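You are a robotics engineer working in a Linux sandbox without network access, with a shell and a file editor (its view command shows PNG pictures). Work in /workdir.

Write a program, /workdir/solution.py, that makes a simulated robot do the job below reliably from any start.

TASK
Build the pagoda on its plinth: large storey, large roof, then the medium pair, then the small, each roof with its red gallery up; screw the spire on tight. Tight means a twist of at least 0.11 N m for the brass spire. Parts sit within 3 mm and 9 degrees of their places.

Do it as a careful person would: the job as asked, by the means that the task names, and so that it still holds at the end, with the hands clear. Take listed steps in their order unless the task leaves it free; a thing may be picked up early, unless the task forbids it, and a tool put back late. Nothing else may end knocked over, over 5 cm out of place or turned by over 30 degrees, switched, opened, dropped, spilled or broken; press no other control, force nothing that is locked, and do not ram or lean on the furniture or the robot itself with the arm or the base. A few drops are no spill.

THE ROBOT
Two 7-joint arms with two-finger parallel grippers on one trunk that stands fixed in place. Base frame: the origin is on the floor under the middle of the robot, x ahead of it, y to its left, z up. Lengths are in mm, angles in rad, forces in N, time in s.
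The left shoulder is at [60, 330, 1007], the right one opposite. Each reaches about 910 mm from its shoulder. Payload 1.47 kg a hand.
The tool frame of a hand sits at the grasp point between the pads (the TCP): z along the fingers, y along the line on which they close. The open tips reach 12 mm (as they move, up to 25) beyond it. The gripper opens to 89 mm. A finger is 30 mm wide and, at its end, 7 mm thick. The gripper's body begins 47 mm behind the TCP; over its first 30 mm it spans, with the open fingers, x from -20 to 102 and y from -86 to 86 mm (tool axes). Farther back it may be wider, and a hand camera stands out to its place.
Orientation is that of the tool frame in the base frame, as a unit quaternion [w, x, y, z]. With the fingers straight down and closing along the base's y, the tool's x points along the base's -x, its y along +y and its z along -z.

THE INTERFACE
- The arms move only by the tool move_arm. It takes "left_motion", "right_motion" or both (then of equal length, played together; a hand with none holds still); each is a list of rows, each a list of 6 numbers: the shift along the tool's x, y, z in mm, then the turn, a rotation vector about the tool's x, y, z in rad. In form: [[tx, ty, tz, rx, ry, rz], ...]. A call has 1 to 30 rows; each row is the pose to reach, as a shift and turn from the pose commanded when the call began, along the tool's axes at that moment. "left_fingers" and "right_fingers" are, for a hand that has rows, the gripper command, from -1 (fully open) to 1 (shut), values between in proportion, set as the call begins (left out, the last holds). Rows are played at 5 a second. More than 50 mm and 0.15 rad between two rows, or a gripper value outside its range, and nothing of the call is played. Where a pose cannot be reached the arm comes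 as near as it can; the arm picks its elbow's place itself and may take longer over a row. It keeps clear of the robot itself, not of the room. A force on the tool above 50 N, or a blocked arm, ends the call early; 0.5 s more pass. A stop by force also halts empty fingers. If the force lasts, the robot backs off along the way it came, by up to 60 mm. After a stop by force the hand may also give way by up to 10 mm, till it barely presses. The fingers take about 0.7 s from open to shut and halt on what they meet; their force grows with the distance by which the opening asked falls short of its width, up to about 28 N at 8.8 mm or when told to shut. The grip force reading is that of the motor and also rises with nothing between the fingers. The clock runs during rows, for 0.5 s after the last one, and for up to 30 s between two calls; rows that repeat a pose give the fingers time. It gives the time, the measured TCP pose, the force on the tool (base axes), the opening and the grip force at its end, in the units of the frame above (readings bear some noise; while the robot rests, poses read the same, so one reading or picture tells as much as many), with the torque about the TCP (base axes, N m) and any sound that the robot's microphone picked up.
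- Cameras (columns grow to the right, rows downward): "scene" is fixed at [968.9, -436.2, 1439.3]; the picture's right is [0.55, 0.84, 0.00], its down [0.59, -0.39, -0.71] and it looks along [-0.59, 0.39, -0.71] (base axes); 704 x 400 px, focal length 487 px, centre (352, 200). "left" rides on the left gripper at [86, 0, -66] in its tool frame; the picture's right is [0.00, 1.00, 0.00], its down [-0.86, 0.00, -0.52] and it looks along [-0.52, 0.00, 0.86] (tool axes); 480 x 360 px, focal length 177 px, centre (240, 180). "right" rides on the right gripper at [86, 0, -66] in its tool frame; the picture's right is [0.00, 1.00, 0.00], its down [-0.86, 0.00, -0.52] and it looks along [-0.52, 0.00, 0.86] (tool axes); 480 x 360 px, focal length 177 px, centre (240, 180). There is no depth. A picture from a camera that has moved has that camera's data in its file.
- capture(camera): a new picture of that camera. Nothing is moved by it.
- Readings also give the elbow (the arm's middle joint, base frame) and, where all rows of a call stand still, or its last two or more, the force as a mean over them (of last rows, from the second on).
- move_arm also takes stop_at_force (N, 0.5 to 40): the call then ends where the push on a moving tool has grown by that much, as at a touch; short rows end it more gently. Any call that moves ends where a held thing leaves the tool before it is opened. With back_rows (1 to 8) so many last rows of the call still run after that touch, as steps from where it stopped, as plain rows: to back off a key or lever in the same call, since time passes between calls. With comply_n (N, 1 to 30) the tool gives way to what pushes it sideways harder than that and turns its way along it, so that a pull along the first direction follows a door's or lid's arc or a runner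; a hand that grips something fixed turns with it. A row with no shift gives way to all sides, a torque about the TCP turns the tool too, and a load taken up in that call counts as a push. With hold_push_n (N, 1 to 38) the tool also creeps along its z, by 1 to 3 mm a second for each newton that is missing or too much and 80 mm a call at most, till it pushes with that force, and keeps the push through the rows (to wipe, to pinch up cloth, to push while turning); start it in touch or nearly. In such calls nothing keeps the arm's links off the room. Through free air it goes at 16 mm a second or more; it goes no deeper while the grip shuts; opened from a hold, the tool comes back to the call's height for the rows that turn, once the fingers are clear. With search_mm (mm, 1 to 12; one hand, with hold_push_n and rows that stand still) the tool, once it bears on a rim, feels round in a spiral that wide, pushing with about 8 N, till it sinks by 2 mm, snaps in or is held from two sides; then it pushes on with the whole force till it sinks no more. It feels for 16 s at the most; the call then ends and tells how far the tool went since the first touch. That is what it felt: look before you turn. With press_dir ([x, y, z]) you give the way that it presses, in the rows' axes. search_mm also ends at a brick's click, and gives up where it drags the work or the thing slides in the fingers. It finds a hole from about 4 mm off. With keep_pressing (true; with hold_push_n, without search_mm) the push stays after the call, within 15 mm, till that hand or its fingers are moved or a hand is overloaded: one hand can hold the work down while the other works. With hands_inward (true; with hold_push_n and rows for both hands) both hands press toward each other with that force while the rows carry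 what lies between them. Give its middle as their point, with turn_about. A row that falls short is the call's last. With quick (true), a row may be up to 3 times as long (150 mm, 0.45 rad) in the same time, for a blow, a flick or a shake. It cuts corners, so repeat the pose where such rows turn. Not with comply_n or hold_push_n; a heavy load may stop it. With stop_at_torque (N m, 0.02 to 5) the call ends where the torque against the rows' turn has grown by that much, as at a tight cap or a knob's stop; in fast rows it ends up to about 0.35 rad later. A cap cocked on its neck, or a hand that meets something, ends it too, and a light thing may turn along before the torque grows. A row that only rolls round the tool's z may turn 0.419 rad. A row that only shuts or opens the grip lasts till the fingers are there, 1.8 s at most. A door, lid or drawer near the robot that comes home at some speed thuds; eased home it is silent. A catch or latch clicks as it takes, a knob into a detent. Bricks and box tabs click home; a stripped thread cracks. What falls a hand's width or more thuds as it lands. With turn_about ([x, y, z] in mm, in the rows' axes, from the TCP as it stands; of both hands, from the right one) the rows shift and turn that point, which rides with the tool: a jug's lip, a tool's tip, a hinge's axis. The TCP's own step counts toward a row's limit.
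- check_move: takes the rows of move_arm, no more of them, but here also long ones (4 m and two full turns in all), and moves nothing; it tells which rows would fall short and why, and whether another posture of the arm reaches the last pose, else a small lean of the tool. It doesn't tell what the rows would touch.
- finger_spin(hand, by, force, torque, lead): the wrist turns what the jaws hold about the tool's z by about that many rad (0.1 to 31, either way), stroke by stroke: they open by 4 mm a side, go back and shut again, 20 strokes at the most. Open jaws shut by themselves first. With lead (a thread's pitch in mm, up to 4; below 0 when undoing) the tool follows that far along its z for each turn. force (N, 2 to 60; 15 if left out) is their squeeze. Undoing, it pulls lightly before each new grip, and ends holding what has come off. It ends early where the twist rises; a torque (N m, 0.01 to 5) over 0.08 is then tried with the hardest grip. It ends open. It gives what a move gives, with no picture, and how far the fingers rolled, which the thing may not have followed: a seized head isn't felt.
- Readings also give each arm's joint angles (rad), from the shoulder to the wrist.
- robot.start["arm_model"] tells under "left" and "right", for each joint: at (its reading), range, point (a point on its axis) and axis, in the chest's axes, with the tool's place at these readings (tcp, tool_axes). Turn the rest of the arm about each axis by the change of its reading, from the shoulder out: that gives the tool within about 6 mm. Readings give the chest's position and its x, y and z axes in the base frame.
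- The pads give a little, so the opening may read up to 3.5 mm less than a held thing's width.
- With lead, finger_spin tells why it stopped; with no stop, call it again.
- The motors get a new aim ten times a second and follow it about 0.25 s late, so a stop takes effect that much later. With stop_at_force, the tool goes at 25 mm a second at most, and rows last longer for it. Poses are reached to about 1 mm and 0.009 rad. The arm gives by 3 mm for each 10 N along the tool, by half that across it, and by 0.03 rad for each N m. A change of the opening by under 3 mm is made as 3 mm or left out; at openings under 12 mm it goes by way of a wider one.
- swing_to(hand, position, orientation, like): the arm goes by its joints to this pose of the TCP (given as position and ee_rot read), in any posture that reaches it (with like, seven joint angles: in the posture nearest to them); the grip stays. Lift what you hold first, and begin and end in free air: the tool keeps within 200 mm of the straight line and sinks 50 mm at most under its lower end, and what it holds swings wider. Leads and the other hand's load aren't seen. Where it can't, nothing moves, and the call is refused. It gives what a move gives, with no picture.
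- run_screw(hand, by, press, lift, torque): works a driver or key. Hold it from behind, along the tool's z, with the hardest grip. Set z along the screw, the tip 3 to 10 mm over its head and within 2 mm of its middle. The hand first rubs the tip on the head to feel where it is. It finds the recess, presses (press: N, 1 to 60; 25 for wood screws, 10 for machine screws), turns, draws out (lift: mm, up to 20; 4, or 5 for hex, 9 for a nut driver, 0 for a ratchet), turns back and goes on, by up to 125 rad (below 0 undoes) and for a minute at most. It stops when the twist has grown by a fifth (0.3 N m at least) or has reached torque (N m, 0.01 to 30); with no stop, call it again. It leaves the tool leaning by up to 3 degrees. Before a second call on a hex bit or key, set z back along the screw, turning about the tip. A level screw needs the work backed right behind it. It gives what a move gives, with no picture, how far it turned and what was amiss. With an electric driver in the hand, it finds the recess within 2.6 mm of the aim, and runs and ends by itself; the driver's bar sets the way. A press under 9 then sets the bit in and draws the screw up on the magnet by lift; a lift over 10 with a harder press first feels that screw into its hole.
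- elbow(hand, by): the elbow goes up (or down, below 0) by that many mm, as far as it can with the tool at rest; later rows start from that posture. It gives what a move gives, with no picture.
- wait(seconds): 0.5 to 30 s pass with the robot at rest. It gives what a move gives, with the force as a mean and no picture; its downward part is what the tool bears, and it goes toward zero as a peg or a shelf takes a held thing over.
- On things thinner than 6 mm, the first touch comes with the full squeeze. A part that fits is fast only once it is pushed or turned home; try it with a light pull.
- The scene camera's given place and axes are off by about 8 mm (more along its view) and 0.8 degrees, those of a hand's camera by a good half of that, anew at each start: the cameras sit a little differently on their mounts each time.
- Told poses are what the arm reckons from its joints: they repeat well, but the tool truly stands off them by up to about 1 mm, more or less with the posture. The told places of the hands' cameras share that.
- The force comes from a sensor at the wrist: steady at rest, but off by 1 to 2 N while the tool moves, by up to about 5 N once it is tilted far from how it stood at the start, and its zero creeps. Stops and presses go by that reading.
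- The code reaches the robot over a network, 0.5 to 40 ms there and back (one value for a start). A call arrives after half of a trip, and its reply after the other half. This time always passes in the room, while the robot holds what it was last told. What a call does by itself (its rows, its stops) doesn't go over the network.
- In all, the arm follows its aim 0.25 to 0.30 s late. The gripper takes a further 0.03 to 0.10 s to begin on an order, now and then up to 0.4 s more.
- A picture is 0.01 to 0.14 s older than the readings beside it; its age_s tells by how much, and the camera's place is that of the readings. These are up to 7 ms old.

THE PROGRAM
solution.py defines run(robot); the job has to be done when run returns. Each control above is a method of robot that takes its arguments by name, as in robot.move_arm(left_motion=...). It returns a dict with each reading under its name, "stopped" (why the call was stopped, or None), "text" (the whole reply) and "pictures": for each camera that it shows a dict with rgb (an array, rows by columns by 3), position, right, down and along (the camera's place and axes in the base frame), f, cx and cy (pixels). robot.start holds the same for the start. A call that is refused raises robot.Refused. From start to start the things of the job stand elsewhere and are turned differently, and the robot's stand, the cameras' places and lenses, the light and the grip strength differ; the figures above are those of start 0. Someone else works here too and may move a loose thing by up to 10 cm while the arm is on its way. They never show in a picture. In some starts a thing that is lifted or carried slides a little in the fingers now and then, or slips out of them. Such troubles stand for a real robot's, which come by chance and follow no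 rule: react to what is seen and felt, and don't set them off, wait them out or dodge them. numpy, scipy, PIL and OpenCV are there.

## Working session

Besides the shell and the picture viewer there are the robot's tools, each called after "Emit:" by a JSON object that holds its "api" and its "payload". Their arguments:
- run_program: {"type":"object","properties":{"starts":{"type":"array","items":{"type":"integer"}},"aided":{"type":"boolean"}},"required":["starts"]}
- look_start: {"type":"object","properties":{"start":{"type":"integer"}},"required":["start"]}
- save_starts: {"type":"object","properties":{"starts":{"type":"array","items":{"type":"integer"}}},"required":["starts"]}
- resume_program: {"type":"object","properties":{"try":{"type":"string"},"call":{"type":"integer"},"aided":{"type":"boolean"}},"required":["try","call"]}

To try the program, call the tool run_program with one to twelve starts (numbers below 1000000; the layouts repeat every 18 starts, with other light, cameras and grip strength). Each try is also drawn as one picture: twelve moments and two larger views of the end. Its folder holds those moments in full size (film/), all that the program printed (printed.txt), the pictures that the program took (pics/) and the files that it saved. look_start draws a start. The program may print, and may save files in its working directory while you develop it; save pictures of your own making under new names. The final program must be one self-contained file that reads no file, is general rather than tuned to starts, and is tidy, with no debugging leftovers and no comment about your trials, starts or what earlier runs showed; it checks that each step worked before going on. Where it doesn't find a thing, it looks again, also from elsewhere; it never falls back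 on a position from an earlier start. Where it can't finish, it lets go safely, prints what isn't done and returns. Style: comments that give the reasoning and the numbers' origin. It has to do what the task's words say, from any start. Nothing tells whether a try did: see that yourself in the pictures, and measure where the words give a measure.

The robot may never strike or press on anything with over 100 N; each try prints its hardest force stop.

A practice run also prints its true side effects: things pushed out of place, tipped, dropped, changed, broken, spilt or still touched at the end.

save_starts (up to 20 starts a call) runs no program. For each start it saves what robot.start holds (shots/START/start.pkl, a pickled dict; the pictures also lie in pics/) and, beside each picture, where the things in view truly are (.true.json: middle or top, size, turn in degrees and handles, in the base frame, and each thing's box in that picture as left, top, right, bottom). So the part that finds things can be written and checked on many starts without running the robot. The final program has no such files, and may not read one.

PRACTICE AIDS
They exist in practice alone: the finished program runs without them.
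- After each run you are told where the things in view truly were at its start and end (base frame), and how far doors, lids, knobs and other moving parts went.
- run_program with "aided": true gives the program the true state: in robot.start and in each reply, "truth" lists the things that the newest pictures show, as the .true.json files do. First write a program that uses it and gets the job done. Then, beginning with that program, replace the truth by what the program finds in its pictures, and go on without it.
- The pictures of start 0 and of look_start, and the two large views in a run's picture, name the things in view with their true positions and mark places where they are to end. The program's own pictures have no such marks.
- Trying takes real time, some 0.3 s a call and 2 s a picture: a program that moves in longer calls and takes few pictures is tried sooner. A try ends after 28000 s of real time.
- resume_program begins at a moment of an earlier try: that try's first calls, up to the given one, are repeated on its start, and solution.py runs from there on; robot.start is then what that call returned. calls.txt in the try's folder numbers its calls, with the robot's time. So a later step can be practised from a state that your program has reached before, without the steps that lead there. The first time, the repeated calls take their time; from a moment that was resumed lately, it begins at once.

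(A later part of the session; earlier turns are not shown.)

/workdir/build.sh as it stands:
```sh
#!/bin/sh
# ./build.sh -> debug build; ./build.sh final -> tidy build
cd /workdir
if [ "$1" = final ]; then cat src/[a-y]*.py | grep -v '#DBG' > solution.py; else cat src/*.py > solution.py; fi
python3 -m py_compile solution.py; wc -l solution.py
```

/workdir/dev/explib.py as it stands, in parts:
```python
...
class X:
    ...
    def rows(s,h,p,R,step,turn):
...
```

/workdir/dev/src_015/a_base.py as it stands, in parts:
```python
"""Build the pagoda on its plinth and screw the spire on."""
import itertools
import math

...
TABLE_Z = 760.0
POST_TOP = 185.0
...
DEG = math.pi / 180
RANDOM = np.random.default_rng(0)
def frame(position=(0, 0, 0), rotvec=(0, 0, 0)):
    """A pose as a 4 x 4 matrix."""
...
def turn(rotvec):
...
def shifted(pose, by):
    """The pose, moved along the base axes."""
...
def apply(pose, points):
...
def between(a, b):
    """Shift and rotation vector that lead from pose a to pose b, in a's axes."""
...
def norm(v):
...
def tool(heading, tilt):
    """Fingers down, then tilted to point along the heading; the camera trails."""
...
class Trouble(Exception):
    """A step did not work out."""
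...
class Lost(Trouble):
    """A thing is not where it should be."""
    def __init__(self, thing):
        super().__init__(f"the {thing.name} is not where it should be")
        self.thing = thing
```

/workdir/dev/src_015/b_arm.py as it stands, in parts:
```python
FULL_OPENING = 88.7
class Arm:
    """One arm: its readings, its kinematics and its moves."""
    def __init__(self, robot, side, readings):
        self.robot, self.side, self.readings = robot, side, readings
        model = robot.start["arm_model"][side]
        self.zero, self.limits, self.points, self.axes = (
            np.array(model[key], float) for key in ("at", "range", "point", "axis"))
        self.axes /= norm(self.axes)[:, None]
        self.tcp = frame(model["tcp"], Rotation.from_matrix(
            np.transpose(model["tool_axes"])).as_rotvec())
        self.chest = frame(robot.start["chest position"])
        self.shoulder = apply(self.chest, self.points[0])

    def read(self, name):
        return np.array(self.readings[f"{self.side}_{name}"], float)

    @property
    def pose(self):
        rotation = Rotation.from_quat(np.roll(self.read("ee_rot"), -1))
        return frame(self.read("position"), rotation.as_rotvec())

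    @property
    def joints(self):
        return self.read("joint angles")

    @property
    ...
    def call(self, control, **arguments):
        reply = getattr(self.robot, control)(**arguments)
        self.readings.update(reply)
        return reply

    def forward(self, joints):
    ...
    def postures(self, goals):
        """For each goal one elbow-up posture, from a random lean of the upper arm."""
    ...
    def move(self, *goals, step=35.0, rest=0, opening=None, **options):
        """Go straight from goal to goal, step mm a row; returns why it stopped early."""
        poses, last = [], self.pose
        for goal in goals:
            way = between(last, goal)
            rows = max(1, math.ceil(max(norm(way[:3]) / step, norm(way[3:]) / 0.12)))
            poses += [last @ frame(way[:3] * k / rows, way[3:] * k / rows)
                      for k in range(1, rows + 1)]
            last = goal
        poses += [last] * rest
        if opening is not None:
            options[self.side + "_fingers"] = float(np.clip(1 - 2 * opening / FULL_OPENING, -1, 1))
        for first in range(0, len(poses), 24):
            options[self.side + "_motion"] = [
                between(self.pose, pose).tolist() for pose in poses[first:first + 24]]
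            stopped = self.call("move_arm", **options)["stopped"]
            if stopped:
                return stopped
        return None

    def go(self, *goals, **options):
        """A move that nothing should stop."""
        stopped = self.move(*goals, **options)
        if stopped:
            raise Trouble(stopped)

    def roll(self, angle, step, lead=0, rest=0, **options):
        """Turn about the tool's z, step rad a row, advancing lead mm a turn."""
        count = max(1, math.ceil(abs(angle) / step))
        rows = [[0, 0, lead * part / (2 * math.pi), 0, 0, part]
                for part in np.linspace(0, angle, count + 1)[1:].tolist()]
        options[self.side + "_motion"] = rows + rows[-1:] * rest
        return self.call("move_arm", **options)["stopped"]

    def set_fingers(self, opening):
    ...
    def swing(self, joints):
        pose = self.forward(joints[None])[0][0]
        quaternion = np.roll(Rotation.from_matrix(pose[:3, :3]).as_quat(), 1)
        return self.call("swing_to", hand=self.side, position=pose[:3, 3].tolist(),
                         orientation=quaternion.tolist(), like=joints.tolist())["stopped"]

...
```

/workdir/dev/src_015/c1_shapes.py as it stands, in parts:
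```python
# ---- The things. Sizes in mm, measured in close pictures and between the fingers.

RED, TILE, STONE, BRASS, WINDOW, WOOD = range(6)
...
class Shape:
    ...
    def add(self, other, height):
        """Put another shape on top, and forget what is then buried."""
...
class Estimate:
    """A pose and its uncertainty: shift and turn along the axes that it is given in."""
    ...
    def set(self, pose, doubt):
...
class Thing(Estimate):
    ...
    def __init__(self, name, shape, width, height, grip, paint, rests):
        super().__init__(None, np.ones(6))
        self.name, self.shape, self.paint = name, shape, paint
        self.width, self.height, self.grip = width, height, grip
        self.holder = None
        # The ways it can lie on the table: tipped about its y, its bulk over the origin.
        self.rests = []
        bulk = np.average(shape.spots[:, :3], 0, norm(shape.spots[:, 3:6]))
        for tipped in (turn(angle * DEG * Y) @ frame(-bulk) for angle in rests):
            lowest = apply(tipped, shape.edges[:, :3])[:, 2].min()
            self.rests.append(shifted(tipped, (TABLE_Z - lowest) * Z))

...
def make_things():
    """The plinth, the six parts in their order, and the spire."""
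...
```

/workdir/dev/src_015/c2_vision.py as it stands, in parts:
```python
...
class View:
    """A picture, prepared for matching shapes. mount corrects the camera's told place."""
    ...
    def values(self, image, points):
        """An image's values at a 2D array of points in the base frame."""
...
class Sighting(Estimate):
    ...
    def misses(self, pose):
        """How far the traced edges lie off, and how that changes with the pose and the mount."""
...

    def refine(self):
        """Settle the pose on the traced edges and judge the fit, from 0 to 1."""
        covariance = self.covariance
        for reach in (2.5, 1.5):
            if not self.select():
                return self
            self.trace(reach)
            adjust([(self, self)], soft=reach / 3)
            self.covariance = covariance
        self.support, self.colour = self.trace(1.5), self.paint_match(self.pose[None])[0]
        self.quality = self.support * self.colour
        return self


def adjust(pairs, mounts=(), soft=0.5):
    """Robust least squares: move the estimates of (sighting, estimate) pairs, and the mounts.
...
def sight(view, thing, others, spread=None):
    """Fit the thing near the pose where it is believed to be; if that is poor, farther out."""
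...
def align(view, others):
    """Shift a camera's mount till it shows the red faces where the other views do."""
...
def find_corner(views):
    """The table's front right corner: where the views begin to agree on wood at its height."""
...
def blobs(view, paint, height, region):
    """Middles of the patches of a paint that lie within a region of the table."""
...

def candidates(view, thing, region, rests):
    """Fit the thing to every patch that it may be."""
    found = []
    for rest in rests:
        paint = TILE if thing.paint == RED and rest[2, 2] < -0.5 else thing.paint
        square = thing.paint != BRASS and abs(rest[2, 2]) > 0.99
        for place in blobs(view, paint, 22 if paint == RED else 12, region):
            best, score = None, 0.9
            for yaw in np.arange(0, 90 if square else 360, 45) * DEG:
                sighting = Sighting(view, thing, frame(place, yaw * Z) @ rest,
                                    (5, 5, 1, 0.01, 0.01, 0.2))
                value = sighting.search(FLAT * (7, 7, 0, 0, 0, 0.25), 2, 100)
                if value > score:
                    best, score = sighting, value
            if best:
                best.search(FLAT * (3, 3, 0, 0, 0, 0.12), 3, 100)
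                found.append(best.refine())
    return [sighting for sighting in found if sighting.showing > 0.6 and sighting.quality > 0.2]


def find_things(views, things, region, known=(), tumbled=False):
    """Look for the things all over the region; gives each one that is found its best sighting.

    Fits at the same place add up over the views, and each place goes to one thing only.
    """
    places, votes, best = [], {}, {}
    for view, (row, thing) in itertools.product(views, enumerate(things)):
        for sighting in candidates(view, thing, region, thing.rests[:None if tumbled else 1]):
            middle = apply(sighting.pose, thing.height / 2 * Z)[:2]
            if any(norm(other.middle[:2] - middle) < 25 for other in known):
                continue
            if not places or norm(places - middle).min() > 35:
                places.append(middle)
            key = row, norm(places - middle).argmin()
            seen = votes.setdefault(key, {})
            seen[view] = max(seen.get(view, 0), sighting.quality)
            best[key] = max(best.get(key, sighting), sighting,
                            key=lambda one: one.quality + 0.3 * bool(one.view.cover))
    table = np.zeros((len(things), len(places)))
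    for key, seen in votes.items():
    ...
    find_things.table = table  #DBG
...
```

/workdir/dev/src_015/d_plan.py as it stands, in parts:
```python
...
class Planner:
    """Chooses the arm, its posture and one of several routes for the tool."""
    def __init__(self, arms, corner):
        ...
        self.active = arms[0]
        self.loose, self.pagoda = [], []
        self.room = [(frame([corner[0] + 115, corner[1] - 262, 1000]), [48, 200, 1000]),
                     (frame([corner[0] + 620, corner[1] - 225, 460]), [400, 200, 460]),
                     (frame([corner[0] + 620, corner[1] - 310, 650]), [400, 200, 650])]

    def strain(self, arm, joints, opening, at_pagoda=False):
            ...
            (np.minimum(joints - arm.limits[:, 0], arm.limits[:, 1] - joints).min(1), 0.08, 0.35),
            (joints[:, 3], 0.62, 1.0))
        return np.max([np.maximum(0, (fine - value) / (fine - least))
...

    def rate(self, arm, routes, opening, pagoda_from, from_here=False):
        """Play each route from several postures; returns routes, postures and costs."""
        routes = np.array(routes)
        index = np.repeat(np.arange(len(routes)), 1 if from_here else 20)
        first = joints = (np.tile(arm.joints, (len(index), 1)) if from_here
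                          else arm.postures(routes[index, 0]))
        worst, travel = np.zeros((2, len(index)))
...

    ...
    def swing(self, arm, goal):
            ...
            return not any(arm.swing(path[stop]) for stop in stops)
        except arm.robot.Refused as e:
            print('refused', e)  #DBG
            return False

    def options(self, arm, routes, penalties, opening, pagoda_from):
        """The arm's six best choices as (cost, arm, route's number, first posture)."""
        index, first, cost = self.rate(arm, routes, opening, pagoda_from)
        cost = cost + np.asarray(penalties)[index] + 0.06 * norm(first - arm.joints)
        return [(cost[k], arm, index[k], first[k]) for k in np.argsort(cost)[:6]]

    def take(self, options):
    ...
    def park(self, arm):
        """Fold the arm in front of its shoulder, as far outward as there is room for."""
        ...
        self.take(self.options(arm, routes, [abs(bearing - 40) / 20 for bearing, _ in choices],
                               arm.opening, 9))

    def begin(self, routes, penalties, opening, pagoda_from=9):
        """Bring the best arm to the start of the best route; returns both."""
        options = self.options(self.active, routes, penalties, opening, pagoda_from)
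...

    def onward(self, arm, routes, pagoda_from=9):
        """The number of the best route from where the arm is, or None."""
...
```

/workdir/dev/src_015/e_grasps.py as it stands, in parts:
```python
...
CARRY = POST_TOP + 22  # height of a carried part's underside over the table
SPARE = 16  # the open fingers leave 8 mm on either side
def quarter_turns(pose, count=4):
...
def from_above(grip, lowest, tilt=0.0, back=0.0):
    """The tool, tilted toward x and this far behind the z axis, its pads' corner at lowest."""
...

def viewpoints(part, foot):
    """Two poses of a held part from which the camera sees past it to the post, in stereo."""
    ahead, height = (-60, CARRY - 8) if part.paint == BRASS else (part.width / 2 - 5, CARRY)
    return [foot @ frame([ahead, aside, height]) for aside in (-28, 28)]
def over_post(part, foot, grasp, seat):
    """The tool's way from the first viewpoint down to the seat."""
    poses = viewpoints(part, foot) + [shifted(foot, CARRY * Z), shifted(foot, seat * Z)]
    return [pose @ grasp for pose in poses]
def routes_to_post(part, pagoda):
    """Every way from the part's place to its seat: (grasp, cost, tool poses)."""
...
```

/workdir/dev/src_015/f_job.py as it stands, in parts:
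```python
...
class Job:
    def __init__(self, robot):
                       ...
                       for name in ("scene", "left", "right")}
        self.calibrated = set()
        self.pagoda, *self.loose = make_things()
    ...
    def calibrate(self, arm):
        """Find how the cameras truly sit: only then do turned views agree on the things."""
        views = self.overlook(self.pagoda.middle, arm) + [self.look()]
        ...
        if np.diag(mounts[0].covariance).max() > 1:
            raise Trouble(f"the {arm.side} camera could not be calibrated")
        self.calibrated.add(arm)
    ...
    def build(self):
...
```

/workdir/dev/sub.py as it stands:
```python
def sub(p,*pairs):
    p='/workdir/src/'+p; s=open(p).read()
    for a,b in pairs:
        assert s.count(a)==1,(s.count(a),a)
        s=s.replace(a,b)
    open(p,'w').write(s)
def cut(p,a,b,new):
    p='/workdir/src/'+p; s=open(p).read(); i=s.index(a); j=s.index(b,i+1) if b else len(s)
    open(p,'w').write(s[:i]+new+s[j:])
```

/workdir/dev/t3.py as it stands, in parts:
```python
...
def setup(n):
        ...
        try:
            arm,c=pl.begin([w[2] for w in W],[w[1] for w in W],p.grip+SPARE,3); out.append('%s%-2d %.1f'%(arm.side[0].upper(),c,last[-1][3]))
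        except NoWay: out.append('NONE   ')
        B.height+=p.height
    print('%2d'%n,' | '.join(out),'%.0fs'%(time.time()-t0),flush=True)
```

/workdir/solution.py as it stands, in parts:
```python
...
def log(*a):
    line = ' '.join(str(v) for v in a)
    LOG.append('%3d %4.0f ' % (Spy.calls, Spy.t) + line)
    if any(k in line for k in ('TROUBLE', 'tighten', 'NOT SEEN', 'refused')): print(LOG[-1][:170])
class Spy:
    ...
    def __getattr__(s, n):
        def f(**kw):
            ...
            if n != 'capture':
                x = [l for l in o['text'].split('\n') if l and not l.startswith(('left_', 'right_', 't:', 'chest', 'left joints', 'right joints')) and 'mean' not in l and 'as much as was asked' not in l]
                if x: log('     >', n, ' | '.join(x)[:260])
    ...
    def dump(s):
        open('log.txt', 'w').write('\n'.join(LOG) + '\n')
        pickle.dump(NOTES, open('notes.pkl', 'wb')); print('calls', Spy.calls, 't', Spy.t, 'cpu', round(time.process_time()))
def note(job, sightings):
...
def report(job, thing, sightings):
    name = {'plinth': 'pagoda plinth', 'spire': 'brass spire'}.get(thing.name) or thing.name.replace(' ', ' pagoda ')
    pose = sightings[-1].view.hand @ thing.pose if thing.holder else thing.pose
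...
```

```bash
cd /workdir; rm src/f_job.py
cat > src/f_bench.py <<'E'
# ---- Keeping track of the table

MOUNT_DOUBT = (5, 5, 5, 0.01, 0.01, 0.01)
ON_TABLE = (4, 4, 0.7, 0.004, 0.004, 0.1)
SEEN = 0.33  # a true fit scores 0.45 to 0.8


class Bench:
    """What is known of the things on the table, and the looking that keeps it true."""

    def __init__(self, robot):
        readings = dict(robot.start)
        self.robot = robot
        self.arms = [Arm(robot, side, readings) for side in ("left", "right")]
        self.mounts = {name: Estimate(np.eye(4), MOUNT_DOUBT)
                       for name in ("scene", "left", "right")}
        self.calibrated = set()
        self.pagoda, *self.loose = make_things()
        self.spire = self.loose[-1]
        self.tiers = [(10, POST_TOP), (88, 22)]  # widths and tops of the pagoda's bulk
        self.planner = self.region = None

    @property
    def things(self):
        return [thing for thing in (self.pagoda, *self.loose) if thing.pose is not None]

    def look(self, arm=None):
        name = arm.side if arm else "scene"
        return View(self.robot.capture(camera=name)["pictures"][name], self.mounts[name], arm)

    def measure(self, views, thing, doubt=ON_TABLE, least=1):
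        """Refine a thing's pose; False unless so many views agree on it near where it was."""
        if thing.pose is None:
            return False
        thing.set(thing.pose if thing.holder else thing.levelled(thing.pose), doubt)
        sightings = [sight(view, thing, self.things) for view in views]
        note(self, sightings)  #DBG
        if min(one.quality for one in sightings) < SEEN: log('  poor', thing.name, [round(one.quality, 2) for one in sightings])  #DBG
        sightings = [one for one in sightings if one.quality > SEEN]
        if len(sightings) < least:
            return False
        adjust([(one, thing) for one in sightings])
        report(self, thing, sightings)  #DBG
        return sum(one.miss(thing.pose) < 1 for one in sightings) >= least

    def check_on_post(self, views, part):
        """Find out whether the part sits on top of what is built so far."""
        before, rise = part.pose, 2 * (part is self.spire)  # its thread takes it down by 4 mm
        seat = self.pagoda.pose @ frame((self.pagoda.height + rise) * Z)
        part.set(seat, (1, 1, 1 + rise, 0.005, 0.005, 0.02))
        sightings = [sight(view, part, self.things) for view in views]
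        note(self, sightings)  #DBG
        log('  on post?', part.name, *[(round(one.quality, 2), round(one.showing, 2), (one.pose - seat)[:3, 3].round(1)) for one in sightings])  #DBG
        part.on_post = any(one.quality > 0.42 and norm((one.pose - seat)[:3, 3]) < 4 + rise
                           for one in sightings)
        part.pose = seat if part.on_post else before
        return part.on_post

    def add_to_pagoda(self, part):
        pagoda = self.pagoda
        self.loose.remove(part)
        pagoda.shape.add(part.shape, pagoda.height)
        self.tiers += [(part.width, pagoda.height + 4), (part.grip, pagoda.height + part.height)]
        pagoda.paint, pagoda.height = part.paint, pagoda.height + part.height

    def mark_obstacles(self, but=None):
        self.planner.loose = [part.bounds for part in self.loose
                              if part is not but and part.pose is not None]
        if self.pagoda.pose is not None:
            self.planner.pagoda = [(self.pagoda.pose, (width / 2, width / 2, top))
                                   for width, top in self.tiers]
        if self.spire.on_post:
            self.planner.pagoda.append(self.spire.bounds)

    def plan(self, part, ways, opening, pagoda_from):
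        """Bring an arm with a calibrated camera to the start of the best of the part's ways."""
        for _ in range(len(self.arms) + 1):
            self.mark_obstacles(but=part)
            grasps, costs, routes = zip(*ways(part, self.pagoda))
            arm, choice = self.planner.begin(routes, costs, opening, pagoda_from)
            if arm in self.calibrated:
                break
            self.calibrate(arm)
        return arm, grasps[choice], routes[choice]

    def overlook(self, centre, arm=None):
        """Three pictures from above, shifted, turned and tilted, and one from the scene camera."""
        height = TABLE_Z + 270 + 60 * self.spire.on_post
        routes, costs = [], []
        for heading, (x, y) in itertools.product(
                range(0, 360, 45), ((0, 0), (-90, 0), (-60, 120), (-60, -120), (-190, 0))):
            above = frame([centre[0] + x, centre[1] + y, height], heading * DEG * Z)
            routes.append([above @ frame([0, -40, 0]) @ tool(-55 * DEG, 0),
                           above @ frame([-50, 0, 0]) @ tool(0, 25 * DEG),
                           above @ frame([0, 40, 0]) @ tool(55 * DEG, 0)])
            costs.append((math.hypot(x, y) / 140) ** 2)
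        self.mark_obstacles()
        if arm:
            _, choice = self.planner.take(self.planner.options(arm, routes, costs, FULL_OPENING))
        else:
            arm, choice = self.planner.begin(routes, costs, FULL_OPENING)
        views = []
        for pose in routes[choice]:
            arm.go(pose, opening=FULL_OPENING, rest=1)
            views.append(self.look(arm))
        return views + [self.look()]

    def calibrate(self, arm):
        """Find how the cameras truly sit: only then do turned views agree on the things."""
        views = self.overlook(self.pagoda.middle, arm)
        things = [thing for thing in self.things if not thing.on_post]
        for thing in things:
            thing.set(thing.levelled(thing.pose), (10, 10, 0.5, 0.002, 0.002, 0.1))
        pairs = [(sight(view, thing, self.things, (8, 8, 4, 0.01, 0.01, 0.08)), thing)
                 for view in views for thing in things]
        note(self, [s for s, _ in pairs])  #DBG
        pairs = [(one, thing) for one, thing in pairs if one.quality > 0.42 and one.showing > 0.5]
        mounts = self.mounts[arm.side], self.mounts["scene"]
        for _ in range(2):  # the second time without things that were misread or moved
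            for mount in mounts:
                mount.set(mount.pose, MOUNT_DOUBT)
            adjust(pairs, mounts)
            log('  calib', len(pairs), 'mount', between(np.eye(4), mounts[0].pose) * [1, 1, 1, 1e3, 1e3, 1e3], np.sqrt(np.diag(mounts[0].covariance))[:3], 'res', np.percentile([0] + [one.miss(thing.pose) for one, thing in pairs], [50, 90, 100]))  #DBG
            pairs = [(one, thing) for one, thing in pairs if one.miss(thing.pose) < 0.7]
        if np.diag(mounts[0].covariance).max() > 1:
            raise Trouble(f"the {arm.side} camera could not be calibrated")
        self.calibrated.add(arm)

    def find(self, views, things):
        """Look for the things all over the table; returns those that were found."""
        screens = [] if self.pagoda in things else [self.pagoda]
        found = find_things(views, things, self.region, screens)
        note(self, list(found.values()))  #DBG
        for thing, sighting in found.items():
            thing.set(thing.levelled(sighting.pose), ON_TABLE)
        log('  find', *['%s %s%s' % (t.name, np.sort(find_things.table[i])[::-1][:2], (t.middle[:2].round(), round(t.pose[2, 2], 1)) if t in found else 'MISSING') for i, t in enumerate(things)])  #DBG
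        return found

    def take_stock(self):
        """Look at everything anew, from one place after another, till the next part is found."""
        part, standing = self.loose[0], False
        spots = [thing.middle for thing in (self.pagoda, part) if thing.pose is not None]
        for spot in spots + [self.region[0] + (200, y) for y in (250, 500, 100, 750)]:
            try:
                views = self.overlook(spot)
            except NoWay:
                continue
            if not standing:
                standing = (self.measure(views, self.pagoda, least=2)
                            or self.find(views, [self.pagoda])
                            and self.measure(views, self.pagoda, least=2))
                if standing and self.check_on_post(views, part):
                    return
            if standing and part in self.find(views, self.loose):
                return
        part.tumbled = True
        raise Trouble(f"the {(part if standing else self.pagoda).name} is not to be found")

    def first_look(self):
        """Find the table and the things before anything moves."""
        views = [self.look(arm) for arm in self.arms] + [self.look()]
        align(views[2], views[:2])
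        corner = find_corner(views)
        log('corner', corner)  #DBG
        self.region = np.array([corner - 30, corner + (450, 900)])
        self.planner = Planner(self.arms, corner)
        self.find(views, [self.pagoda, *self.loose])

    def survey(self):
        if not self.planner:
            self.first_look()
        self.mark_obstacles()
        self.planner.park(self.arms[1])
        if len(self.things) <= len(self.loose):
            self.take_stock()
        self.calibrate(self.planner.active)


E
cat > src/g_stack.py <<'E'
# ---- Stacking

IN_HAND = (3, 1, 3, 0.003, 0.08, 0.003)  # the pads leave a part free to slide and to pivot
UNPIVOTED = (3, 1, 3, 0.003, 0.003, 0.003)


class Delivery:
    """One attempt to take a part from the table and put it on the post."""

    def __init__(self, bench, part):
        self.bench, self.part, self.pagoda = bench, part, bench.pagoda
        if part.pose is None:
            raise Lost(part)
        self.arm, self.grasp, self.route = bench.plan(part, routes_to_post, part.grip + SPARE, 5)
        self.origin = self.route[1] @ np.linalg.inv(self.grasp)
        self.foot = self.pagoda.levelled(self.route[-1] @ np.linalg.inv(self.grasp))

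    def run(self):
        arm, part, route = self.arm, self.part, self.route
        arm.way_out = [route[2]]
        self.pick()
        try:
            arm.go(shifted(arm.pose, 20 * Z), step=8)
            arm.go(route[2], route[3])
            arm.way_out = [route[3], route[2]]
            self.put_on_post()
        except Trouble:
            self.give_up()
            raise
        self.release()
        arm.way_out = [self.holding_at(CARRY)]
        if part.paint == BRASS:  # draw the fingers off it first
            away = arm.pose @ frame(-70 * Z)
            arm.way_out = [away, shifted(away, 30 * Z)]
        part.holder, part.pose = None, arm.pose @ part.pose
        arm.withdraw()
        if not self.bench.check_on_post([self.bench.look(arm), self.bench.look()], part):
            part.tumbled = True
            raise Lost(part)

    def pick(self):
        """Come down on the part, looking twice on the way as it may be moved, and grip it."""
        arm, part, grasp = self.arm, self.part, self.grasp
        part.pose = self.origin
        for height in (100, 32):
            arm.go(shifted(part.pose @ grasp, height * Z), opening=part.grip + SPARE, rest=1)
            if not self.bench.measure([self.bench.look(arm)], part):
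                raise Lost(part)
            part.pose = part.levelled(part.pose)
            change = between(self.origin, part.pose)
            if norm(change[:3]) > 12 or norm(change[3:]) > 0.2:  # the route no longer holds
                raise Lost(part)
        self.origin, goal = part.pose, part.pose @ grasp
        arm.go(shifted(goal, 28 * Z), goal, step=5, stop_at_force=5)
        arm.set_fingers(0)
        log('  grip', arm.opening, arm.read('grip_force'), 'off', between(goal, arm.pose) * [1, 1, 1, 57, 57, 57])  #DBG
        if abs(arm.opening - part.grip) > 1.8:  # the parts' widths lie 2.7 mm or more apart
            self.release()
            raise Lost(part)
        pivot = between(goal, arm.pose) * (1, 0, 1, 0, 1, 0)  # the pads square the rest
        part.holder, part.pose = arm, np.linalg.inv(grasp @ frame(pivot[:3], pivot[3:]))

    def release(self):
        self.arm.set_fingers(self.part.grip + SPARE)

    def holding_at(self, height, offset=np.eye(4)):
        """The tool's pose that holds the part on the post's axis, this high over the table."""
        return self.foot @ offset @ frame(height * Z) @ np.linalg.inv(self.part.pose)

    def put_on_post(self):
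        """A part that misses the post may have slid in the fingers, so each try aims anew."""
        arm = self.arm
        for _ in range(3):
            self.aim()
            arm.go(self.holding_at(CARRY), self.holding_at(POST_TOP + 5), step=15)
            arm.go(self.holding_at(POST_TOP + 4), rest=1)  # a short move ends more exactly
            if self.perch() if self.part.paint == BRASS else self.thread():
                return
            arm.go(self.holding_at(CARRY), step=5, stop_at_force=4)
        raise Trouble(f"the {self.part.name} does not go onto the post")

    def aim(self):
        """Measure the held part and the pagoda with the same camera, so that its errors cancel."""
        arm, bench, part, pagoda = self.arm, self.bench, self.part, self.pagoda
        views = []
        for pose in viewpoints(part, self.foot, self.grasp):
            arm.go(pose @ np.linalg.inv(part.pose), rest=1)
            views.append(bench.look(arm))
        gripped = part.pose
        if not bench.measure(views[1:], part, IN_HAND):
            part.pose = gripped
            raise Trouble(f"the {part.name} sits askew in the fingers")
        if norm(between(gripped, part.pose)[3:]) < 1.2 * DEG:  # within what one picture tells
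            part.pose = gripped
            bench.measure(views[1:], part, UNPIVOTED)
        slid = between(np.linalg.inv(self.grasp), part.pose)
        if norm(slid[:3]) > 3 or norm(slid[3:]) > 0.05: log('  SLID', slid * [1, 1, 1, 57, 57, 57])  #DBG
        if norm(slid[:3]) > 12 or norm(slid[3:]) > 15 * DEG:
            raise Trouble(f"the {part.name} has slid in the fingers")
        facing = np.linalg.inv(pagoda.levelled(pagoda.pose)) @ self.foot
        if not bench.measure(views, pagoda, least=2):
            raise Lost(pagoda)
        # The post is plumb, and what is measured best is the place of its top.
        self.foot = pagoda.levelled(pagoda.pose @ turn(between(np.eye(4), facing)[3:]))
        self.foot[:3, 3] = apply(pagoda.pose, POST_TOP * Z) - POST_TOP * Z

    def lower(self, height, step, force, offset=np.eye(4)):
        """Lower the part till it meets this force; returns the height at which it ends."""
        arm, part = self.arm, self.part
        arm.move(self.holding_at(height, offset), step=step, stop_at_force=force)
        log('   lower', height, '->', round((arm.pose @ part.pose - self.foot)[2, 3], 1), arm.read('contact_force'))  #DBG
        if abs(arm.opening - part.grip) > 3:
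            raise Lost(part)
        return (arm.pose @ part.pose - self.foot)[2, 3]

    def thread(self):
        """Slowly over stud and taper (they end at 162), briskly down, slowly onto the seat."""
        seat = self.pagoda.height
        for twist, force in ((0, 4), (3, 6), (-3, 6), (0, 9)):  # the hole leaves 2 degrees of play
            twisted = turn(twist * DEG * Z)
            height = self.lower(157, 1.5, force, twisted)
            if height < 159:
                break
            if height > POST_TOP - 4:  # it stands on the stud: the hole was missed
                return False
            self.arm.go(shifted(self.arm.pose, 3 * Z))
        else:
            return False
        for force in (4, 7):
            if height > seat + 8:
                height = self.lower(seat + 5, 5, force, twisted)
        return height < seat + 10 and self.lower(seat - 3, 1, 4, twisted) < seat + 2

    def perch(self):
        """Set the spire on the stud: it sinks 5 mm before the thread begins, else it has missed."""
        for aside in ((0, 0), (1.5, 0), (-1.5, 0), (0, 1.5), (0, -1.5)):
            moved = frame([*aside, 0])
            if any(aside):
                self.arm.go(shifted(self.arm.pose, 4 * Z), self.holding_at(POST_TOP + 3, moved))
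            if self.lower(POST_TOP - 8, 0.7, 3, moved) < POST_TOP - 2.5:
                return True
        return False

    def give_up(self):
        """Take the part back to where it came from, unless it has fallen or is on the post."""
        arm, part = self.arm, self.part
        holding, part.holder, part.pose = np.linalg.inv(part.pose), None, arm.pose @ part.pose
        part.tumbled = True
        aside, height = norm((part.pose - self.foot)[:2, 3]), (part.pose - self.foot)[2, 3]
        log('  give up', arm.opening, round(aside), round(height))  #DBG
        if aside < 10 and height < POST_TOP:
            arm.way_out.insert(0, shifted(arm.pose, (CARRY - height) * Z))
        elif arm.opening > 3:
            part.pose = self.origin
            arm.move(*arm.way_out)
            arm.move(shifted(self.origin @ holding, 40 * Z), step=20)
            arm.move(shifted(self.origin @ holding, -3 * Z), step=3, stop_at_force=3)
            arm.way_out = [shifted(arm.pose, 40 * Z), self.route[2]]
        self.release()


E
cat > src/h_screw.py <<'E'
# ---- Screwing

STROKE = math.pi  # five of the cup's ten flats
LOOSE_GRIP = 42  # 8 mm clear of the cup on either side
TIGHT = 0.145  # N m; 0.11 is asked, the reading is good to 0.02, the plinth slides at 0.2


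def routes_to_spire(spire, pagoda):
    """In from the side, since high over a far plinth is out of reach; then a stroke."""
    grasp = from_above(spire.grip, 10.5)  # 6.5 mm up the cup, while that stands 4 mm high
    ways = []
    for foot, side in itertools.product(quarter_turns(pagoda.levelled(pagoda.pose), 16), (-1, 1)):
        low = shifted(foot, pagoda.height * Z) @ grasp
        beside = low @ frame([side * 70, 0, -2])
        ways.append((grasp, 0, [shifted(beside, 20 * Z), beside, low, low @ turn(-STROKE / 2 * Z),
                                low, low @ turn(STROKE / 2 * Z)]))
    return ways


class Screwing:
    """Turns the spire down and tight.

    Nothing holds the plinth but its weight. A side push of 1.5 N at the spire tips it onto
    an edge, and then it turns along at once. So after each grip the hand yields to that push.
    """

    def __init__(self, bench):
        self.bench, self.spire, self.pagoda = bench, bench.spire, bench.pagoda
        self.arm, _, self.route = bench.plan(self.spire, routes_to_spire, LOOSE_GRIP, 1)
        self.zero = None

    def run(self):
        arm, bench = self.arm, self.bench
        self.reach_in()
        for angle in (0, -STROKE / 2):  # the pads tell only the push across them
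            arm.roll(angle, 0.4)
            self.grip()
            arm.set_fingers(LOOSE_GRIP)
        self.run_down()
        self.tighten()
        self.leave()
        views = [bench.look(arm), bench.look()]
        if not (bench.measure(views, self.pagoda) and bench.check_on_post(views, self.spire)):
            raise Lost(self.spire)

    def reach_in(self):
        arm, bench = self.arm, self.bench
        arm.go(self.route[0], opening=LOOSE_GRIP, rest=1)
        views = [bench.look(arm), bench.look()]
        if not bench.measure(views[:1], self.pagoda):
            raise Lost(self.pagoda)
        if not bench.check_on_post(views, self.spire):
            raise Lost(self.spire)
        moved = (apply(self.pagoda.pose, POST_TOP * Z) - self.route[2][:3, 3]) * (1, 1, 0)
        start, beside, low = (shifted(pose, moved) for pose in self.route[:3])
        arm.way_out = [low, beside, start]
        arm.go(beside, low, step=5, stop_at_force=4)
        arm.go(low, rest=1)

    def leave(self):
        self.arm.set_fingers(LOOSE_GRIP)
        self.arm.withdraw()

    def plinth_turn(self):
        """How far the plinth has turned along since the last look."""
        before = self.pagoda.pose
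        if not self.bench.measure([self.bench.look(self.arm)], self.pagoda):
            raise Lost(self.pagoda)
        return -between(before, self.pagoda.pose)[5]

    def grip(self):
        self.zero = self.arm.load(2)
        self.arm.set_fingers(0)
        if abs(self.arm.opening - self.spire.grip) > 1.8:
            raise Lost(self.spire)
        self.give_way()

    def give_way(self):
        """Move with the side push till it is gone; returns the twist that is then felt."""
        seq = []  #DBG
        for _ in range(10):
            load = self.arm.load() - self.zero
            seq.append(load[[0, 1, 3]])  #DBG
            if norm(load[:2]) < 0.35:
                break
            self.arm.nudge(0.2 * load[:2])  # the arm gives by 0.15 mm a newton
        log('    give', self.arm.opening, *seq, 'fz', round(load[2], 1))  #DBG
        return load[3]

    def run_down(self):
        """Stroke after stroke till the twist rises; the thread has four turns of 1 mm."""
        arm = self.arm
        self.plinth_turn()
        for _ in range(12):
            self.grip()
            start = arm.pose
            stopped = arm.roll(STROKE, 0.12, lead=1, stop_at_torque=0.06)
            rolled = (between(start, arm.pose)[5] + 1) % (2 * math.pi) - 1
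            log('  stroke', round(rolled, 2), arm.load() - self.zero, (arm.pose - start)[:3, 3], (stopped or '')[:60])  #DBG
            arm.set_fingers(LOOSE_GRIP)
            arm.roll(-rolled if stopped else -STROKE, 0.4)
            if self.plinth_turn() > 4 * DEG or stopped:
                return
            self.bench.check_on_post([self.bench.look(arm)], self.spire)  #DBG
        raise Trouble("the spire's thread does not take")

    def tighten(self):
        arm = self.arm
        for _ in range(4):
            self.grip()
            if arm.opening > 25.4:
                arm.set_fingers(LOOSE_GRIP)
                arm.roll(0.31, 0.2)
                self.grip()
            twists = []
            for _ in range(8):
                arm.roll(0.04, 0.04)
                twists.append(self.give_way())
                if sum(twist >= TIGHT for twist in twists) >= 2:
                    break
            log('  tighten', arm.opening, np.array(twists), 'again', np.array([(arm.load() - self.zero)[3] for _ in range(4)]))  #DBG
            arm.set_fingers(LOOSE_GRIP)
            self.plinth_turn()
            if sum(twist >= TIGHT for twist in twists) >= 2:
                return
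        raise Trouble("the spire does not get tight")


E
cat > src/i_job.py <<'E'
# ---- The job

ATTEMPTS = 5  # at each step


def fit(bench, part):
    if not part.on_post:
        Delivery(bench, part).run()
    if part is bench.spire:
        save(bench)  #DBG
        Screwing(bench).run()
    bench.add_to_pagoda(part)


def let_go(bench):
    """Open the working hand, which by now carries nothing, and take it out into free air."""
    if bench.planner:
        arm = bench.planner.active
        arm.set_fingers(max(arm.opening, LOOSE_GRIP))
        arm.withdraw()


def persist(bench, step, *arguments):
    """Do a step; after a mishap get clear, look again and try anew. Returns what went wrong."""
    for attempt in range(ATTEMPTS):
        try:
            if attempt and bench.planner:
                bench.planner.variety = attempt
                let_go(bench)
                bench.take_stock()
            step(*arguments)
            bench.planner.variety = 0
            return None
        except Trouble as trouble:
            log('TROUBLE', trouble)  #DBG
            last = trouble
    return last


def run(robot):
    bench = Bench(robot)
    load(bench)  #DBG
    trouble = persist(bench, bench.survey)
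    for part in list(bench.loose):
        if not trouble:
            log(part.name); save(bench)  #DBG
            trouble = persist(bench, fit, bench, part)
    if trouble:
        print(f"Not done, as {trouble}. Still to be fitted:",
              ", ".join(part.name for part in bench.loose))
        with contextlib.suppress(Trouble):
            let_go(bench)
    else:
        print("The pagoda is built and its spire is tight.")
E
cat > src/z_dbg.py <<'E'


import pickle, time, base64, traceback
np.set_printoptions(precision=2, suppress=True, linewidth=250)
LOG, NOTES, STATES = [], [], {}
RESUME = None
def log(*a):
    line = ' '.join(str(v) for v in a)
    LOG.append('%3d %4.0f ' % (Spy.calls, Spy.t) + line)
    if any(k in line for k in ('TROUBLE', 'SLID', 'refused')): print(LOG[-1][:130])
class Spy:
    calls, t, T, born = 0, 0, {}, time.time()
    def __init__(s, r):
        s.r, s.start, s.Refused, s.pics = r, dict(r.start), r.Refused, []
        Spy.T.update({t['name']: t for t in r.start.get('truth') or []})
    def __getattr__(s, n):
        def f(**kw):
            if Spy.calls > 1000 or time.time() - Spy.born > 3600: raise RuntimeError('DBG cap')
            o = getattr(s.r, n)(**kw); Spy.calls += 1; Spy.t = o.get('t', Spy.t)
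            Spy.T.update({t['name']: t for t in o.get('truth') or []})
            if n != 'capture':
                x = [l for l in o['text'].split('\n') if l and not l.startswith(('left_', 'right_', 't:', 'chest', 'left joints', 'right joints')) and 'mean' not in l and 'as much as was asked' not in l]
                if x: log('     >', n, ' | '.join(x)[:260])
            return o
        return f
_run, _survey = run, Bench.survey
def run(robot):
    spy = Spy(robot)
    if RESUME:
        states = pickle.loads(base64.b64decode(RESUME)); o = robot.wait(seconds=0.5)
        Spy.state = min(states, key=lambda s: np.abs(np.r_[s['joints'][0], s['joints'][1]] - np.r_[o['left_joint angles'], o['right_joint angles']]).sum())
        spy.start.update(o); spy.start['arm_model'] = Spy.state['model']; Spy.calls = Spy.state['call'] + 1
    try: _run(spy)
    except Exception: log('CRASH', traceback.format_exc()); print(traceback.format_exc()[-600:])
    open('log.txt', 'w').write('\n'.join(LOG) + '\n')
    pickle.dump(NOTES, open('notes.pkl', 'wb')); pickle.dump(STATES, open('states.pkl', 'wb')); print('calls', Spy.calls, 't', Spy.t, 'cpu', round(time.process_time()), 'real', round(time.time() - Spy.born))
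def save(b):
    L = lambda a: None if a is None else np.array(a).tolist()
    STATES[Spy.calls] = dict(call=Spy.calls, model=b.robot.start['arm_model'], joints=[L(a.joints) for a in b.arms], mounts={k: L(m.pose) for k, m in b.mounts.items()}, calibrated=[a.side for a in b.calibrated], active=b.planner.active.side, corner=L(b.region[0] + 30), things={t.name: (L(t.pose), t.on_post, t.tumbled) for t in (b.pagoda, *b.loose)})
    log('  state', Spy.calls)
def load(b):
    if not RESUME: return
    s = Spy.state; corner = np.array(s['corner'])
    b.region = np.array([corner - 30, corner + (450, 900)]); b.planner = Planner(b.arms, corner)
    for k, m in s['mounts'].items(): b.mounts[k].pose = np.array(m)
    b.calibrated = {a for a in b.arms if a.side in s['calibrated']}; b.planner.active = next(a for a in b.arms if a.side == s['active'])
    for t in (b.pagoda, *b.loose):
        if t.name in s['things']:
            p, t.on_post, t.tumbled = s['things'][t.name]; t.set(None if p is None else np.array(p), ON_TABLE)
        else: b.add_to_pagoda(t)
    b.survey = lambda: None
def note(job, sightings):
    for g in sightings:
        v = g.view
        if not hasattr(v, 'rec'):
            v.rec = dict(rgb=v.rgb.astype(np.uint8), f=v.f, centre=v.centre, told=v.told, hand=v.hand, cover=v.cover, cam=[k for k, m in job.mounts.items() if m is v.mount][0])
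    NOTES.append([dict(view=g.view.rec, mount=g.view.mount.pose, name=g.thing.name, held=bool(g.thing.holder), pose=g.pose, prior=g.pose if g.thing.pose is None else g.thing.pose, quality=g.quality, showing=g.showing, call=Spy.calls, height=job.pagoda.height, truth=dict(Spy.T), others=[(t.name, t.pose, bool(t.holder)) for t in job.things]) for g in sightings])
def report(job, thing, sightings):
    name = {'plinth': 'pagoda plinth', 'spire': 'brass spire'}.get(thing.name) or thing.name.replace(' ', ' pagoda ')
    pose = sightings[-1].view.hand @ thing.pose if thing.holder else thing.pose
    c = apply(pose, (92.5 if thing is job.pagoda else thing.height / 2) * Z); t = Spy.T.get(name); sp = Spy.T.get('brass spire')
    p = NOTES[-1][0]['prior']
    log('  saw', thing.name, np.array([s.quality for s in sightings]), 'res', np.array([s.miss(thing.pose) for s in sightings]), 'moved', (thing.pose - p)[:3, 3].round(1), (Rotation.from_matrix(thing.pose[:3, :3] @ p[:3, :3].T).as_rotvec() / DEG).round(1), *(('err', (c - t['centre']).round(1)) if t else ()), *(('TRUE yaw', t['yaw'], 'spire', sp['yaw'], sp['centre']) if t and sp and job.spire.on_post else ()))
E
cat > dev/resume.py <<'E'
"""python3 dev/resume.py RUN:CALL ... -> debug solution.py that continues from these states"""
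import sys,pickle,base64,os
os.system('/workdir/build.sh')
S=[]
for a in sys.argv[1:]:
    r,c=a.split(':'); st=pickle.load(open(f'/workdir/runs/{r}/states.pkl','rb')); c=max(st) if c=='last' else int(c); S.append(st[c]); print(r,c)
s=open('/workdir/solution.py').read().replace('RESUME = None','RESUME = %r'%base64.b64encode(pickle.dumps(S)).decode())
open('/workdir/solution.py','w').write(s)
E
python3 - <<'E'
import sys; sys.path.insert(0,'dev')
from sub import *
sub('a_base.py',("import itertools\n","import contextlib\nimport itertools\n"),
 ("""        super().__init__(f"the {thing.name} is not where it should be")
        self.thing = thing

""","""        super().__init__(f"the {thing.name} is not where it should be")
"""))
sub('b_arm.py',
 ("""        self.shoulder = apply(self.chest, self.points[0])
""","""        self.shoulder = apply(self.chest, self.points[0])
        self.way_out = []  # poses that lead from the work back into free air
"""),
 ("""        reply = getattr(self.robot, control)(**arguments)
        self.readings.update(reply)
        return reply
""","""        \"\"\"Use one of the robot's controls; returns why it stopped early, or None.\"\"\"
        try:
            reply = getattr(self.robot, control)(**arguments)
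        except self.robot.Refused as refusal:
            raise Trouble(f"the robot refused a move ({refusal})") from refusal
        self.readings.update(reply)
        return reply["stopped"]
"""),
 ("""self.call("move_arm", **options)["stopped"]
            if stopped""","""self.call("move_arm", **options)
            if stopped"""),
 ("""        if stopped:
            raise Trouble(stopped)
""","""        if stopped:
            raise Trouble(f"a move was {stopped}")
        short = between(self.pose, goals[-1])
        if norm(short[:3]) > 6 or norm(short[3:]) > 0.06:  # six times the arm's usual error
            raise Trouble("a pose is out of reach")

    def withdraw(self):
        if self.way_out:
            self.move(*self.way_out, step=15, rest=1)
        self.way_out = []
"""),
 ("""    def roll(self, angle, step, lead=0, rest=0, **options):""","""    def roll(self, angle, step, lead=0, **options):"""),
 ("""        options[self.side + "_motion"] = rows + rows[-1:] * rest
        return self.call("move_arm", **options)["stopped"]
""","""        return self.call("move_arm", **{self.side + "_motion": rows}, **options)

    def nudge(self, across):
        self.call("move_arm", **{self.side + "_motion": [[*across.tolist(), 0, 0, 0, 0]]})

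    def load(self, readings=1):
        \"\"\"The force at rest along the tool's axes, and the twist against a roll about its z.\"\"\"
        loads = []
        for _ in range(readings):
            self.call("wait", seconds=0.5)
            axes = self.pose[:3, :3]
            loads.append([*self.read("contact_force") @ axes, -self.read("torque") @ axes[:, 2]])
        return np.mean(loads, axis=0)
"""),
 ("""like=joints.tolist())["stopped"]""","""like=joints.tolist())"""))
sub('c1_shapes.py',
 ("""        self.holder = None
""","""        self.holder = None
        self.on_post = False
        self.tumbled = False  # it may have fallen, and lie in any way
"""),
 ("""    @property
    def middle(self):""","""    def levelled(self, pose):
        \"\"\"The pose, put exactly into the nearest of the ways in which the thing rests.\"\"\"
        rest = min(self.rests, key=lambda one: abs(one[2, 2] - pose[2, 2]))
        twist = pose[:3, :3] @ rest[:3, :3].T
        level = turn(math.atan2(twist[1, 0], twist[0, 0]) * Z) @ rest
        level[:2, 3] = pose[:2, 3]
        return level

    @property
    def middle(self):"""))
sub('c2_vision.py',
 ("""    def refine(self):""","""    def miss(self, pose):
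        return np.median(np.abs(self.misses(pose)[0]))

    def refine(self):"""),
 ("""def candidates(view, thing, region, rests):
    \"\"\"Fit the thing to every patch that it may be.\"\"\"
    found = []
    for rest in rests:""","""def candidates(view, thing, region, screens):
    \"\"\"Fit the thing to every patch that it may be.\"\"\"
    found = []
    for rest in thing.rests[:None if thing.tumbled else 1]:"""),
 ("""        for place in blobs(view, paint, 22 if paint == RED else 12, region):""",
  """        height = max(22, thing.height - 10) if paint == RED else 12
        for place in blobs(view, paint, height, region):"""),
 ("""(5, 5, 1, 0.01, 0.01, 0.2))""","""(5, 5, 1, 0.01, 0.01, 0.2), screens)"""),
 ("""def find_things(views, things, region, known=(), tumbled=False):""","""def find_things(views, things, region, screens=()):"""),
 ("""candidates(view, thing, region, thing.rests[:None if tumbled else 1]):""","""candidates(view, thing, region, screens):"""),
 ("""            if any(norm(other.middle[:2] - middle) < 25 for other in known):
                continue
""",""))
sub('d_plan.py',
 ("""        self.loose, self.pagoda = [], []
""","""        self.loose, self.pagoda = [], []
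        self.variety = 0  # after a mishap, chance helps to choose another route
"""),
 ("(joints[:, 3], 0.62, 1.0))","(joints[:, 3], 0.52, 1.0))"),
 ("""        except arm.robot.Refused as e:
            print('refused', e)  #DBG
""","""        except Trouble:
            log('refused', traceback.format_exc()[-200:])  #DBG
"""),
 ("""    def options(self, arm, routes, penalties, opening, pagoda_from):""","""    def options(self, arm, routes, penalties, opening, pagoda_from=math.inf):"""),
 ("""        cost = cost + np.asarray(penalties)[index] + 0.06""","""        penalties = penalties + RANDOM.uniform(0, 0.4 * self.variety, len(routes))
        cost = cost + penalties[index] + 0.06"""),
 ("""                               arm.opening, 9))""","""                               arm.opening))"""),
 ("opening, pagoda_from=9):\n        \"\"\"Bring","opening, pagoda_from=math.inf):\n        \"\"\"Bring"),
 ("""    def rate(self, arm, routes, opening, pagoda_from, from_here=False):""","""    def rate(self, arm, routes, opening, pagoda_from):"""),
 ("""1 if from_here else 20)
        first = joints = (np.tile(arm.joints, (len(index), 1)) if from_here
                          else arm.postures(routes[index, 0]))""","""20)
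        first = joints = arm.postures(routes[index, 0])"""))
cut('d_plan.py',"    def onward(",None,"\n")
sub('e_grasps.py',
 ("def viewpoints(part, foot):","def viewpoints(part, foot, grasp):"),
 ("""    ahead, height = (-60, CARRY - 8) if part.paint == BRASS else (part.width / 2 - 5, CARRY)""",
  """    level = abs(grasp[2, 2]) < 0.5
    ahead, height = (-60, CARRY - 8) if level else (max(13, part.width / 2 - 5), CARRY)"""),
 ("viewpoints(part, foot) + [","viewpoints(part, foot, grasp) + ["))
E
tail -12 src/d_plan.py; ./build.sh; python3 -m pyflakes solution.py 2>/dev/null | head
```

```text
    def begin(self, routes, penalties, opening, pagoda_from=math.inf):
        """Bring the best arm to the start of the best route; returns both."""
        options = self.options(self.active, routes, penalties, opening, pagoda_from)
        if not options or options[0][0] > 3:  # cramped: see whether the other arm does better
            self.park(self.active)
            options = [option for arm in self.arms
                       for option in self.options(arm, routes, penalties, opening, pagoda_from)]
        self.active, choice = self.take(options)
        return self.active, choice


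1577 solution.py
```

```bash
cd /workdir; python3 - <<'E'
import sys; sys.path.insert(0,'dev')
from sub import *
sub('f_bench.py',("""                standing = (self.measure(views, self.pagoda, least=2)
                            or self.find(views, [self.pagoda])
                            and self.measure(views, self.pagoda, least=2))
""","""                standing = self.measure(views, self.pagoda, least=2)
                if not standing and self.find(views, [self.pagoda]):
                    standing = True
                    self.measure(views, self.pagoda)
"""))
sub('g_stack.py',("""        holding, part.holder, part.pose = np.linalg.inv(part.pose), None, arm.pose @ part.pose
        part.tumbled = True
        aside, height = norm((part.pose - self.foot)[:2, 3]), (part.pose - self.foot)[2, 3]
""","""        holding, last = np.linalg.inv(part.pose), arm.pose @ part.pose
        aside, height = norm((last - self.foot)[:2, 3]), (last - self.foot)[2, 3]
        part.holder, part.pose, part.tumbled = None, part.levelled(last), True
"""))
s=open('dev/t3.py').read()
s=s.replace("W],p.grip+SPARE,3)","W],p.grip+SPARE,5)").replace("[w[1] for w in W]","np.array([w[1] for w in W])")
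s=s.replace("        B.height+=p.height\n","""        if i<6: B.height+=p.height
    p.pose=B.pose@frame(178*Z); pl.pagoda.append(p.bounds); W=routes_to_spire(p,B)
    try:
        arm,c=pl.begin([w[2] for w in W],[w[1] for w in W],LOOSE_GRIP,1); out.append('%s%-2d %.1f'%(arm.side[0].upper(),c,last[-1][3]))
    except NoWay: out.append('NONE   ')
""")
open('dev/t3.py','w').write(s)
E
./build.sh; export OMP_NUM_THREADS=1; (timeout 500 python3 dev/t3.py "[1,4,13,9,11,14,0,2,3]" > /tmp/a.txt 2>&1 &  timeout 500 python3 dev/t3.py "[5,6,7,8,10,12,15,16,17]" > /tmp/b.txt 2>&1; wait); cat /tmp/a.txt /tmp/b.txt
```

```text
1578 solution.py
 1 park 40 0.1 | L10 0.3 | L14 0.6 | L6  0.3 | R26 0.3 | R30 0.4 | R26 0.3 | R6  0.6 | R0  3.4 4s
 4 park 40 0.1 | R2  0.6 | R10 0.3 | L10 0.3 | L18 2.7 | L18 0.2 | L22 0.3 | L4  0.4 | R8  3.0 5s
13 park 40 0.1 | L14 0.6 | L2  0.5 | L2  0.2 | L27 0.4 | NONE    | L19 0.4 | L14 0.5 | L10 1.4 3s
 9 park 40 0.1 | L6  1.7 | L10 0.5 | L2  0.3 | R22 2.9 | R22 0.3 | R26 0.3 | L5  0.4 | R10 0.6 4s
11 park 40 0.1 | L4  0.3 | L0  0.3 | L3  0.4 | L24 1.1 | L28 0.3 | L24 0.3 | L2  0.5 | L20 0.5 4s
14 park 40 0.1 | L11 0.4 | L9  0.3 | L13 0.5 | L21 0.4 | L27 0.5 | L21 0.4 | L5  0.6 | L26 0.6 4s
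 0 park 40 0.0 | R9  0.5 | R9  0.6 | R5  0.3 | R15 1.2 | R25 0.4 | R25 0.5 | L3  0.4 | R6  0.6 5s
 2 park 40 0.1 | R14 0.5 | R11 0.4 | L14 0.5 | R12 0.8 | R13 0.5 | R28 0.3 | R9  0.4 | R4  0.5 4s
 3 park 40 0.1 | L10 0.3 | L6  0.3 | L14 0.3 | L18 0.3 | L22 0.2 | L26 0.3 | L10 0.5 | L4  0.5 4s
 5 park 40 0.1 | L10 0.3 | L2  0.3 | L8  0.6 | L24 0.2 | L26 0.4 | L18 0.3 | L6  0.5 | L28 0.6 5s
 6 park 60 1.1 | L6  0.2 | L5  0.4 | L1  0.3 | L21 0.4 | L17 0.4 | L22 0.3 | L3  0.8 | L24 0.6 5s
 7 park 40 0.1 | L2  0.3 | L6  0.4 | L6  0.3 | R1  1.7 | R29 0.3 | R21 0.3 | R5  0.5 | R7  0.5 5s
 8 park 40 0.1 | L2  0.3 | L2  0.3 | L6  0.4 | L26 0.3 | L30 0.2 | L26 0.3 | L2  0.4 | L20 0.6 4s
10 park 40 0.1 | L10 0.3 | L5  0.4 | L1  0.4 | L25 0.3 | L18 1.1 | L18 0.3 | L9  0.5 | L0  0.5 4s
12 park 40 0.1 | L7  0.7 | L7  0.3 | L15 0.3 | L31 0.3 | L23 0.4 | L27 0.4 | L12 0.5 | L8  0.5 5s
15 park 40 0.1 | L3  0.7 | L15 0.4 | L6  0.4 | L15 0.5 | L25 0.4 | L25 0.3 | L10 0.5 | L0  0.5 5s
16 park 40 0.1 | L6  0.4 | L1  0.4 | L9  0.2 | L21 0.3 | L21 0.2 | L26 0.4 | L24 1.7 | L27 0.5 4s
17 park 40 0.1 | L1  1.5 | L5  0.2 | L9  0.2 | L26 1.0 | L21 0.6 | L29 0.3 | L24 1.7 | L24 0.6 4s
```

```bash
cd /workdir; cat > dev/t5.py <<'E'
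import sys; sys.path.insert(0,'/workdir/dev')
from t3 import *
data.log=lambda *a: None
n,k=int(sys.argv[1]),int(sys.argv[2])
arms,(B,*parts),pl=setup(n)
for q in (B,*parts): print(q.name,q.middle.round(),round(math.atan2(q.pose[1,0],q.pose[0,0])/DEG))
pl.park(arms[1]); pl.park(arms[0])
for i,p in enumerate(parts):
    pl.loose=[q.bounds for q in parts[i+1:]]; pl.pagoda=[(B.pose,[5,5,185])]+[(B.pose,[q.width/2,q.width/2,22+sum(k.height for k in parts[:j])-(12 if q.grip<q.width and j else 0)]) for j,q in enumerate([B]+parts[:i])]
    if i==k:
        W=routes_to_post(p,B)
        for arm in arms:
            for legs in (2,4,5,6,7):
                idx,_,c=pl.rate(arm,[w[2][:legs] for w in W],p.grip+SPARE,5); print(arm.side,legs,sorted(set(idx.tolist())),c.min().round(2) if len(c) else '')
    B.height+=p.height
E
OMP_NUM_THREADS=1 python3 dev/t5.py 13 4
```

```text
plinth [683.  66. 771.] 90
large storey [576. -37. 776.] -1
large roof [571. 192. 772.] -75
medium storey [690. 258. 774.] -75
medium roof [ 585. -135.  771.] 144
small storey [686. -36. 772.] 70
small roof [566.  57. 771.] 73
spire [571. 307. 769.] -122
left 2 [] 
left 4 [] 
left 5 [] 
left 6 [] 
left 7 [] 
right 2 [0, 1, 2, 3, 16, 17, 18, 19] 0.05
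right 4 [] 
right 5 [] 
right 6 [] 
right 7 [] 
```

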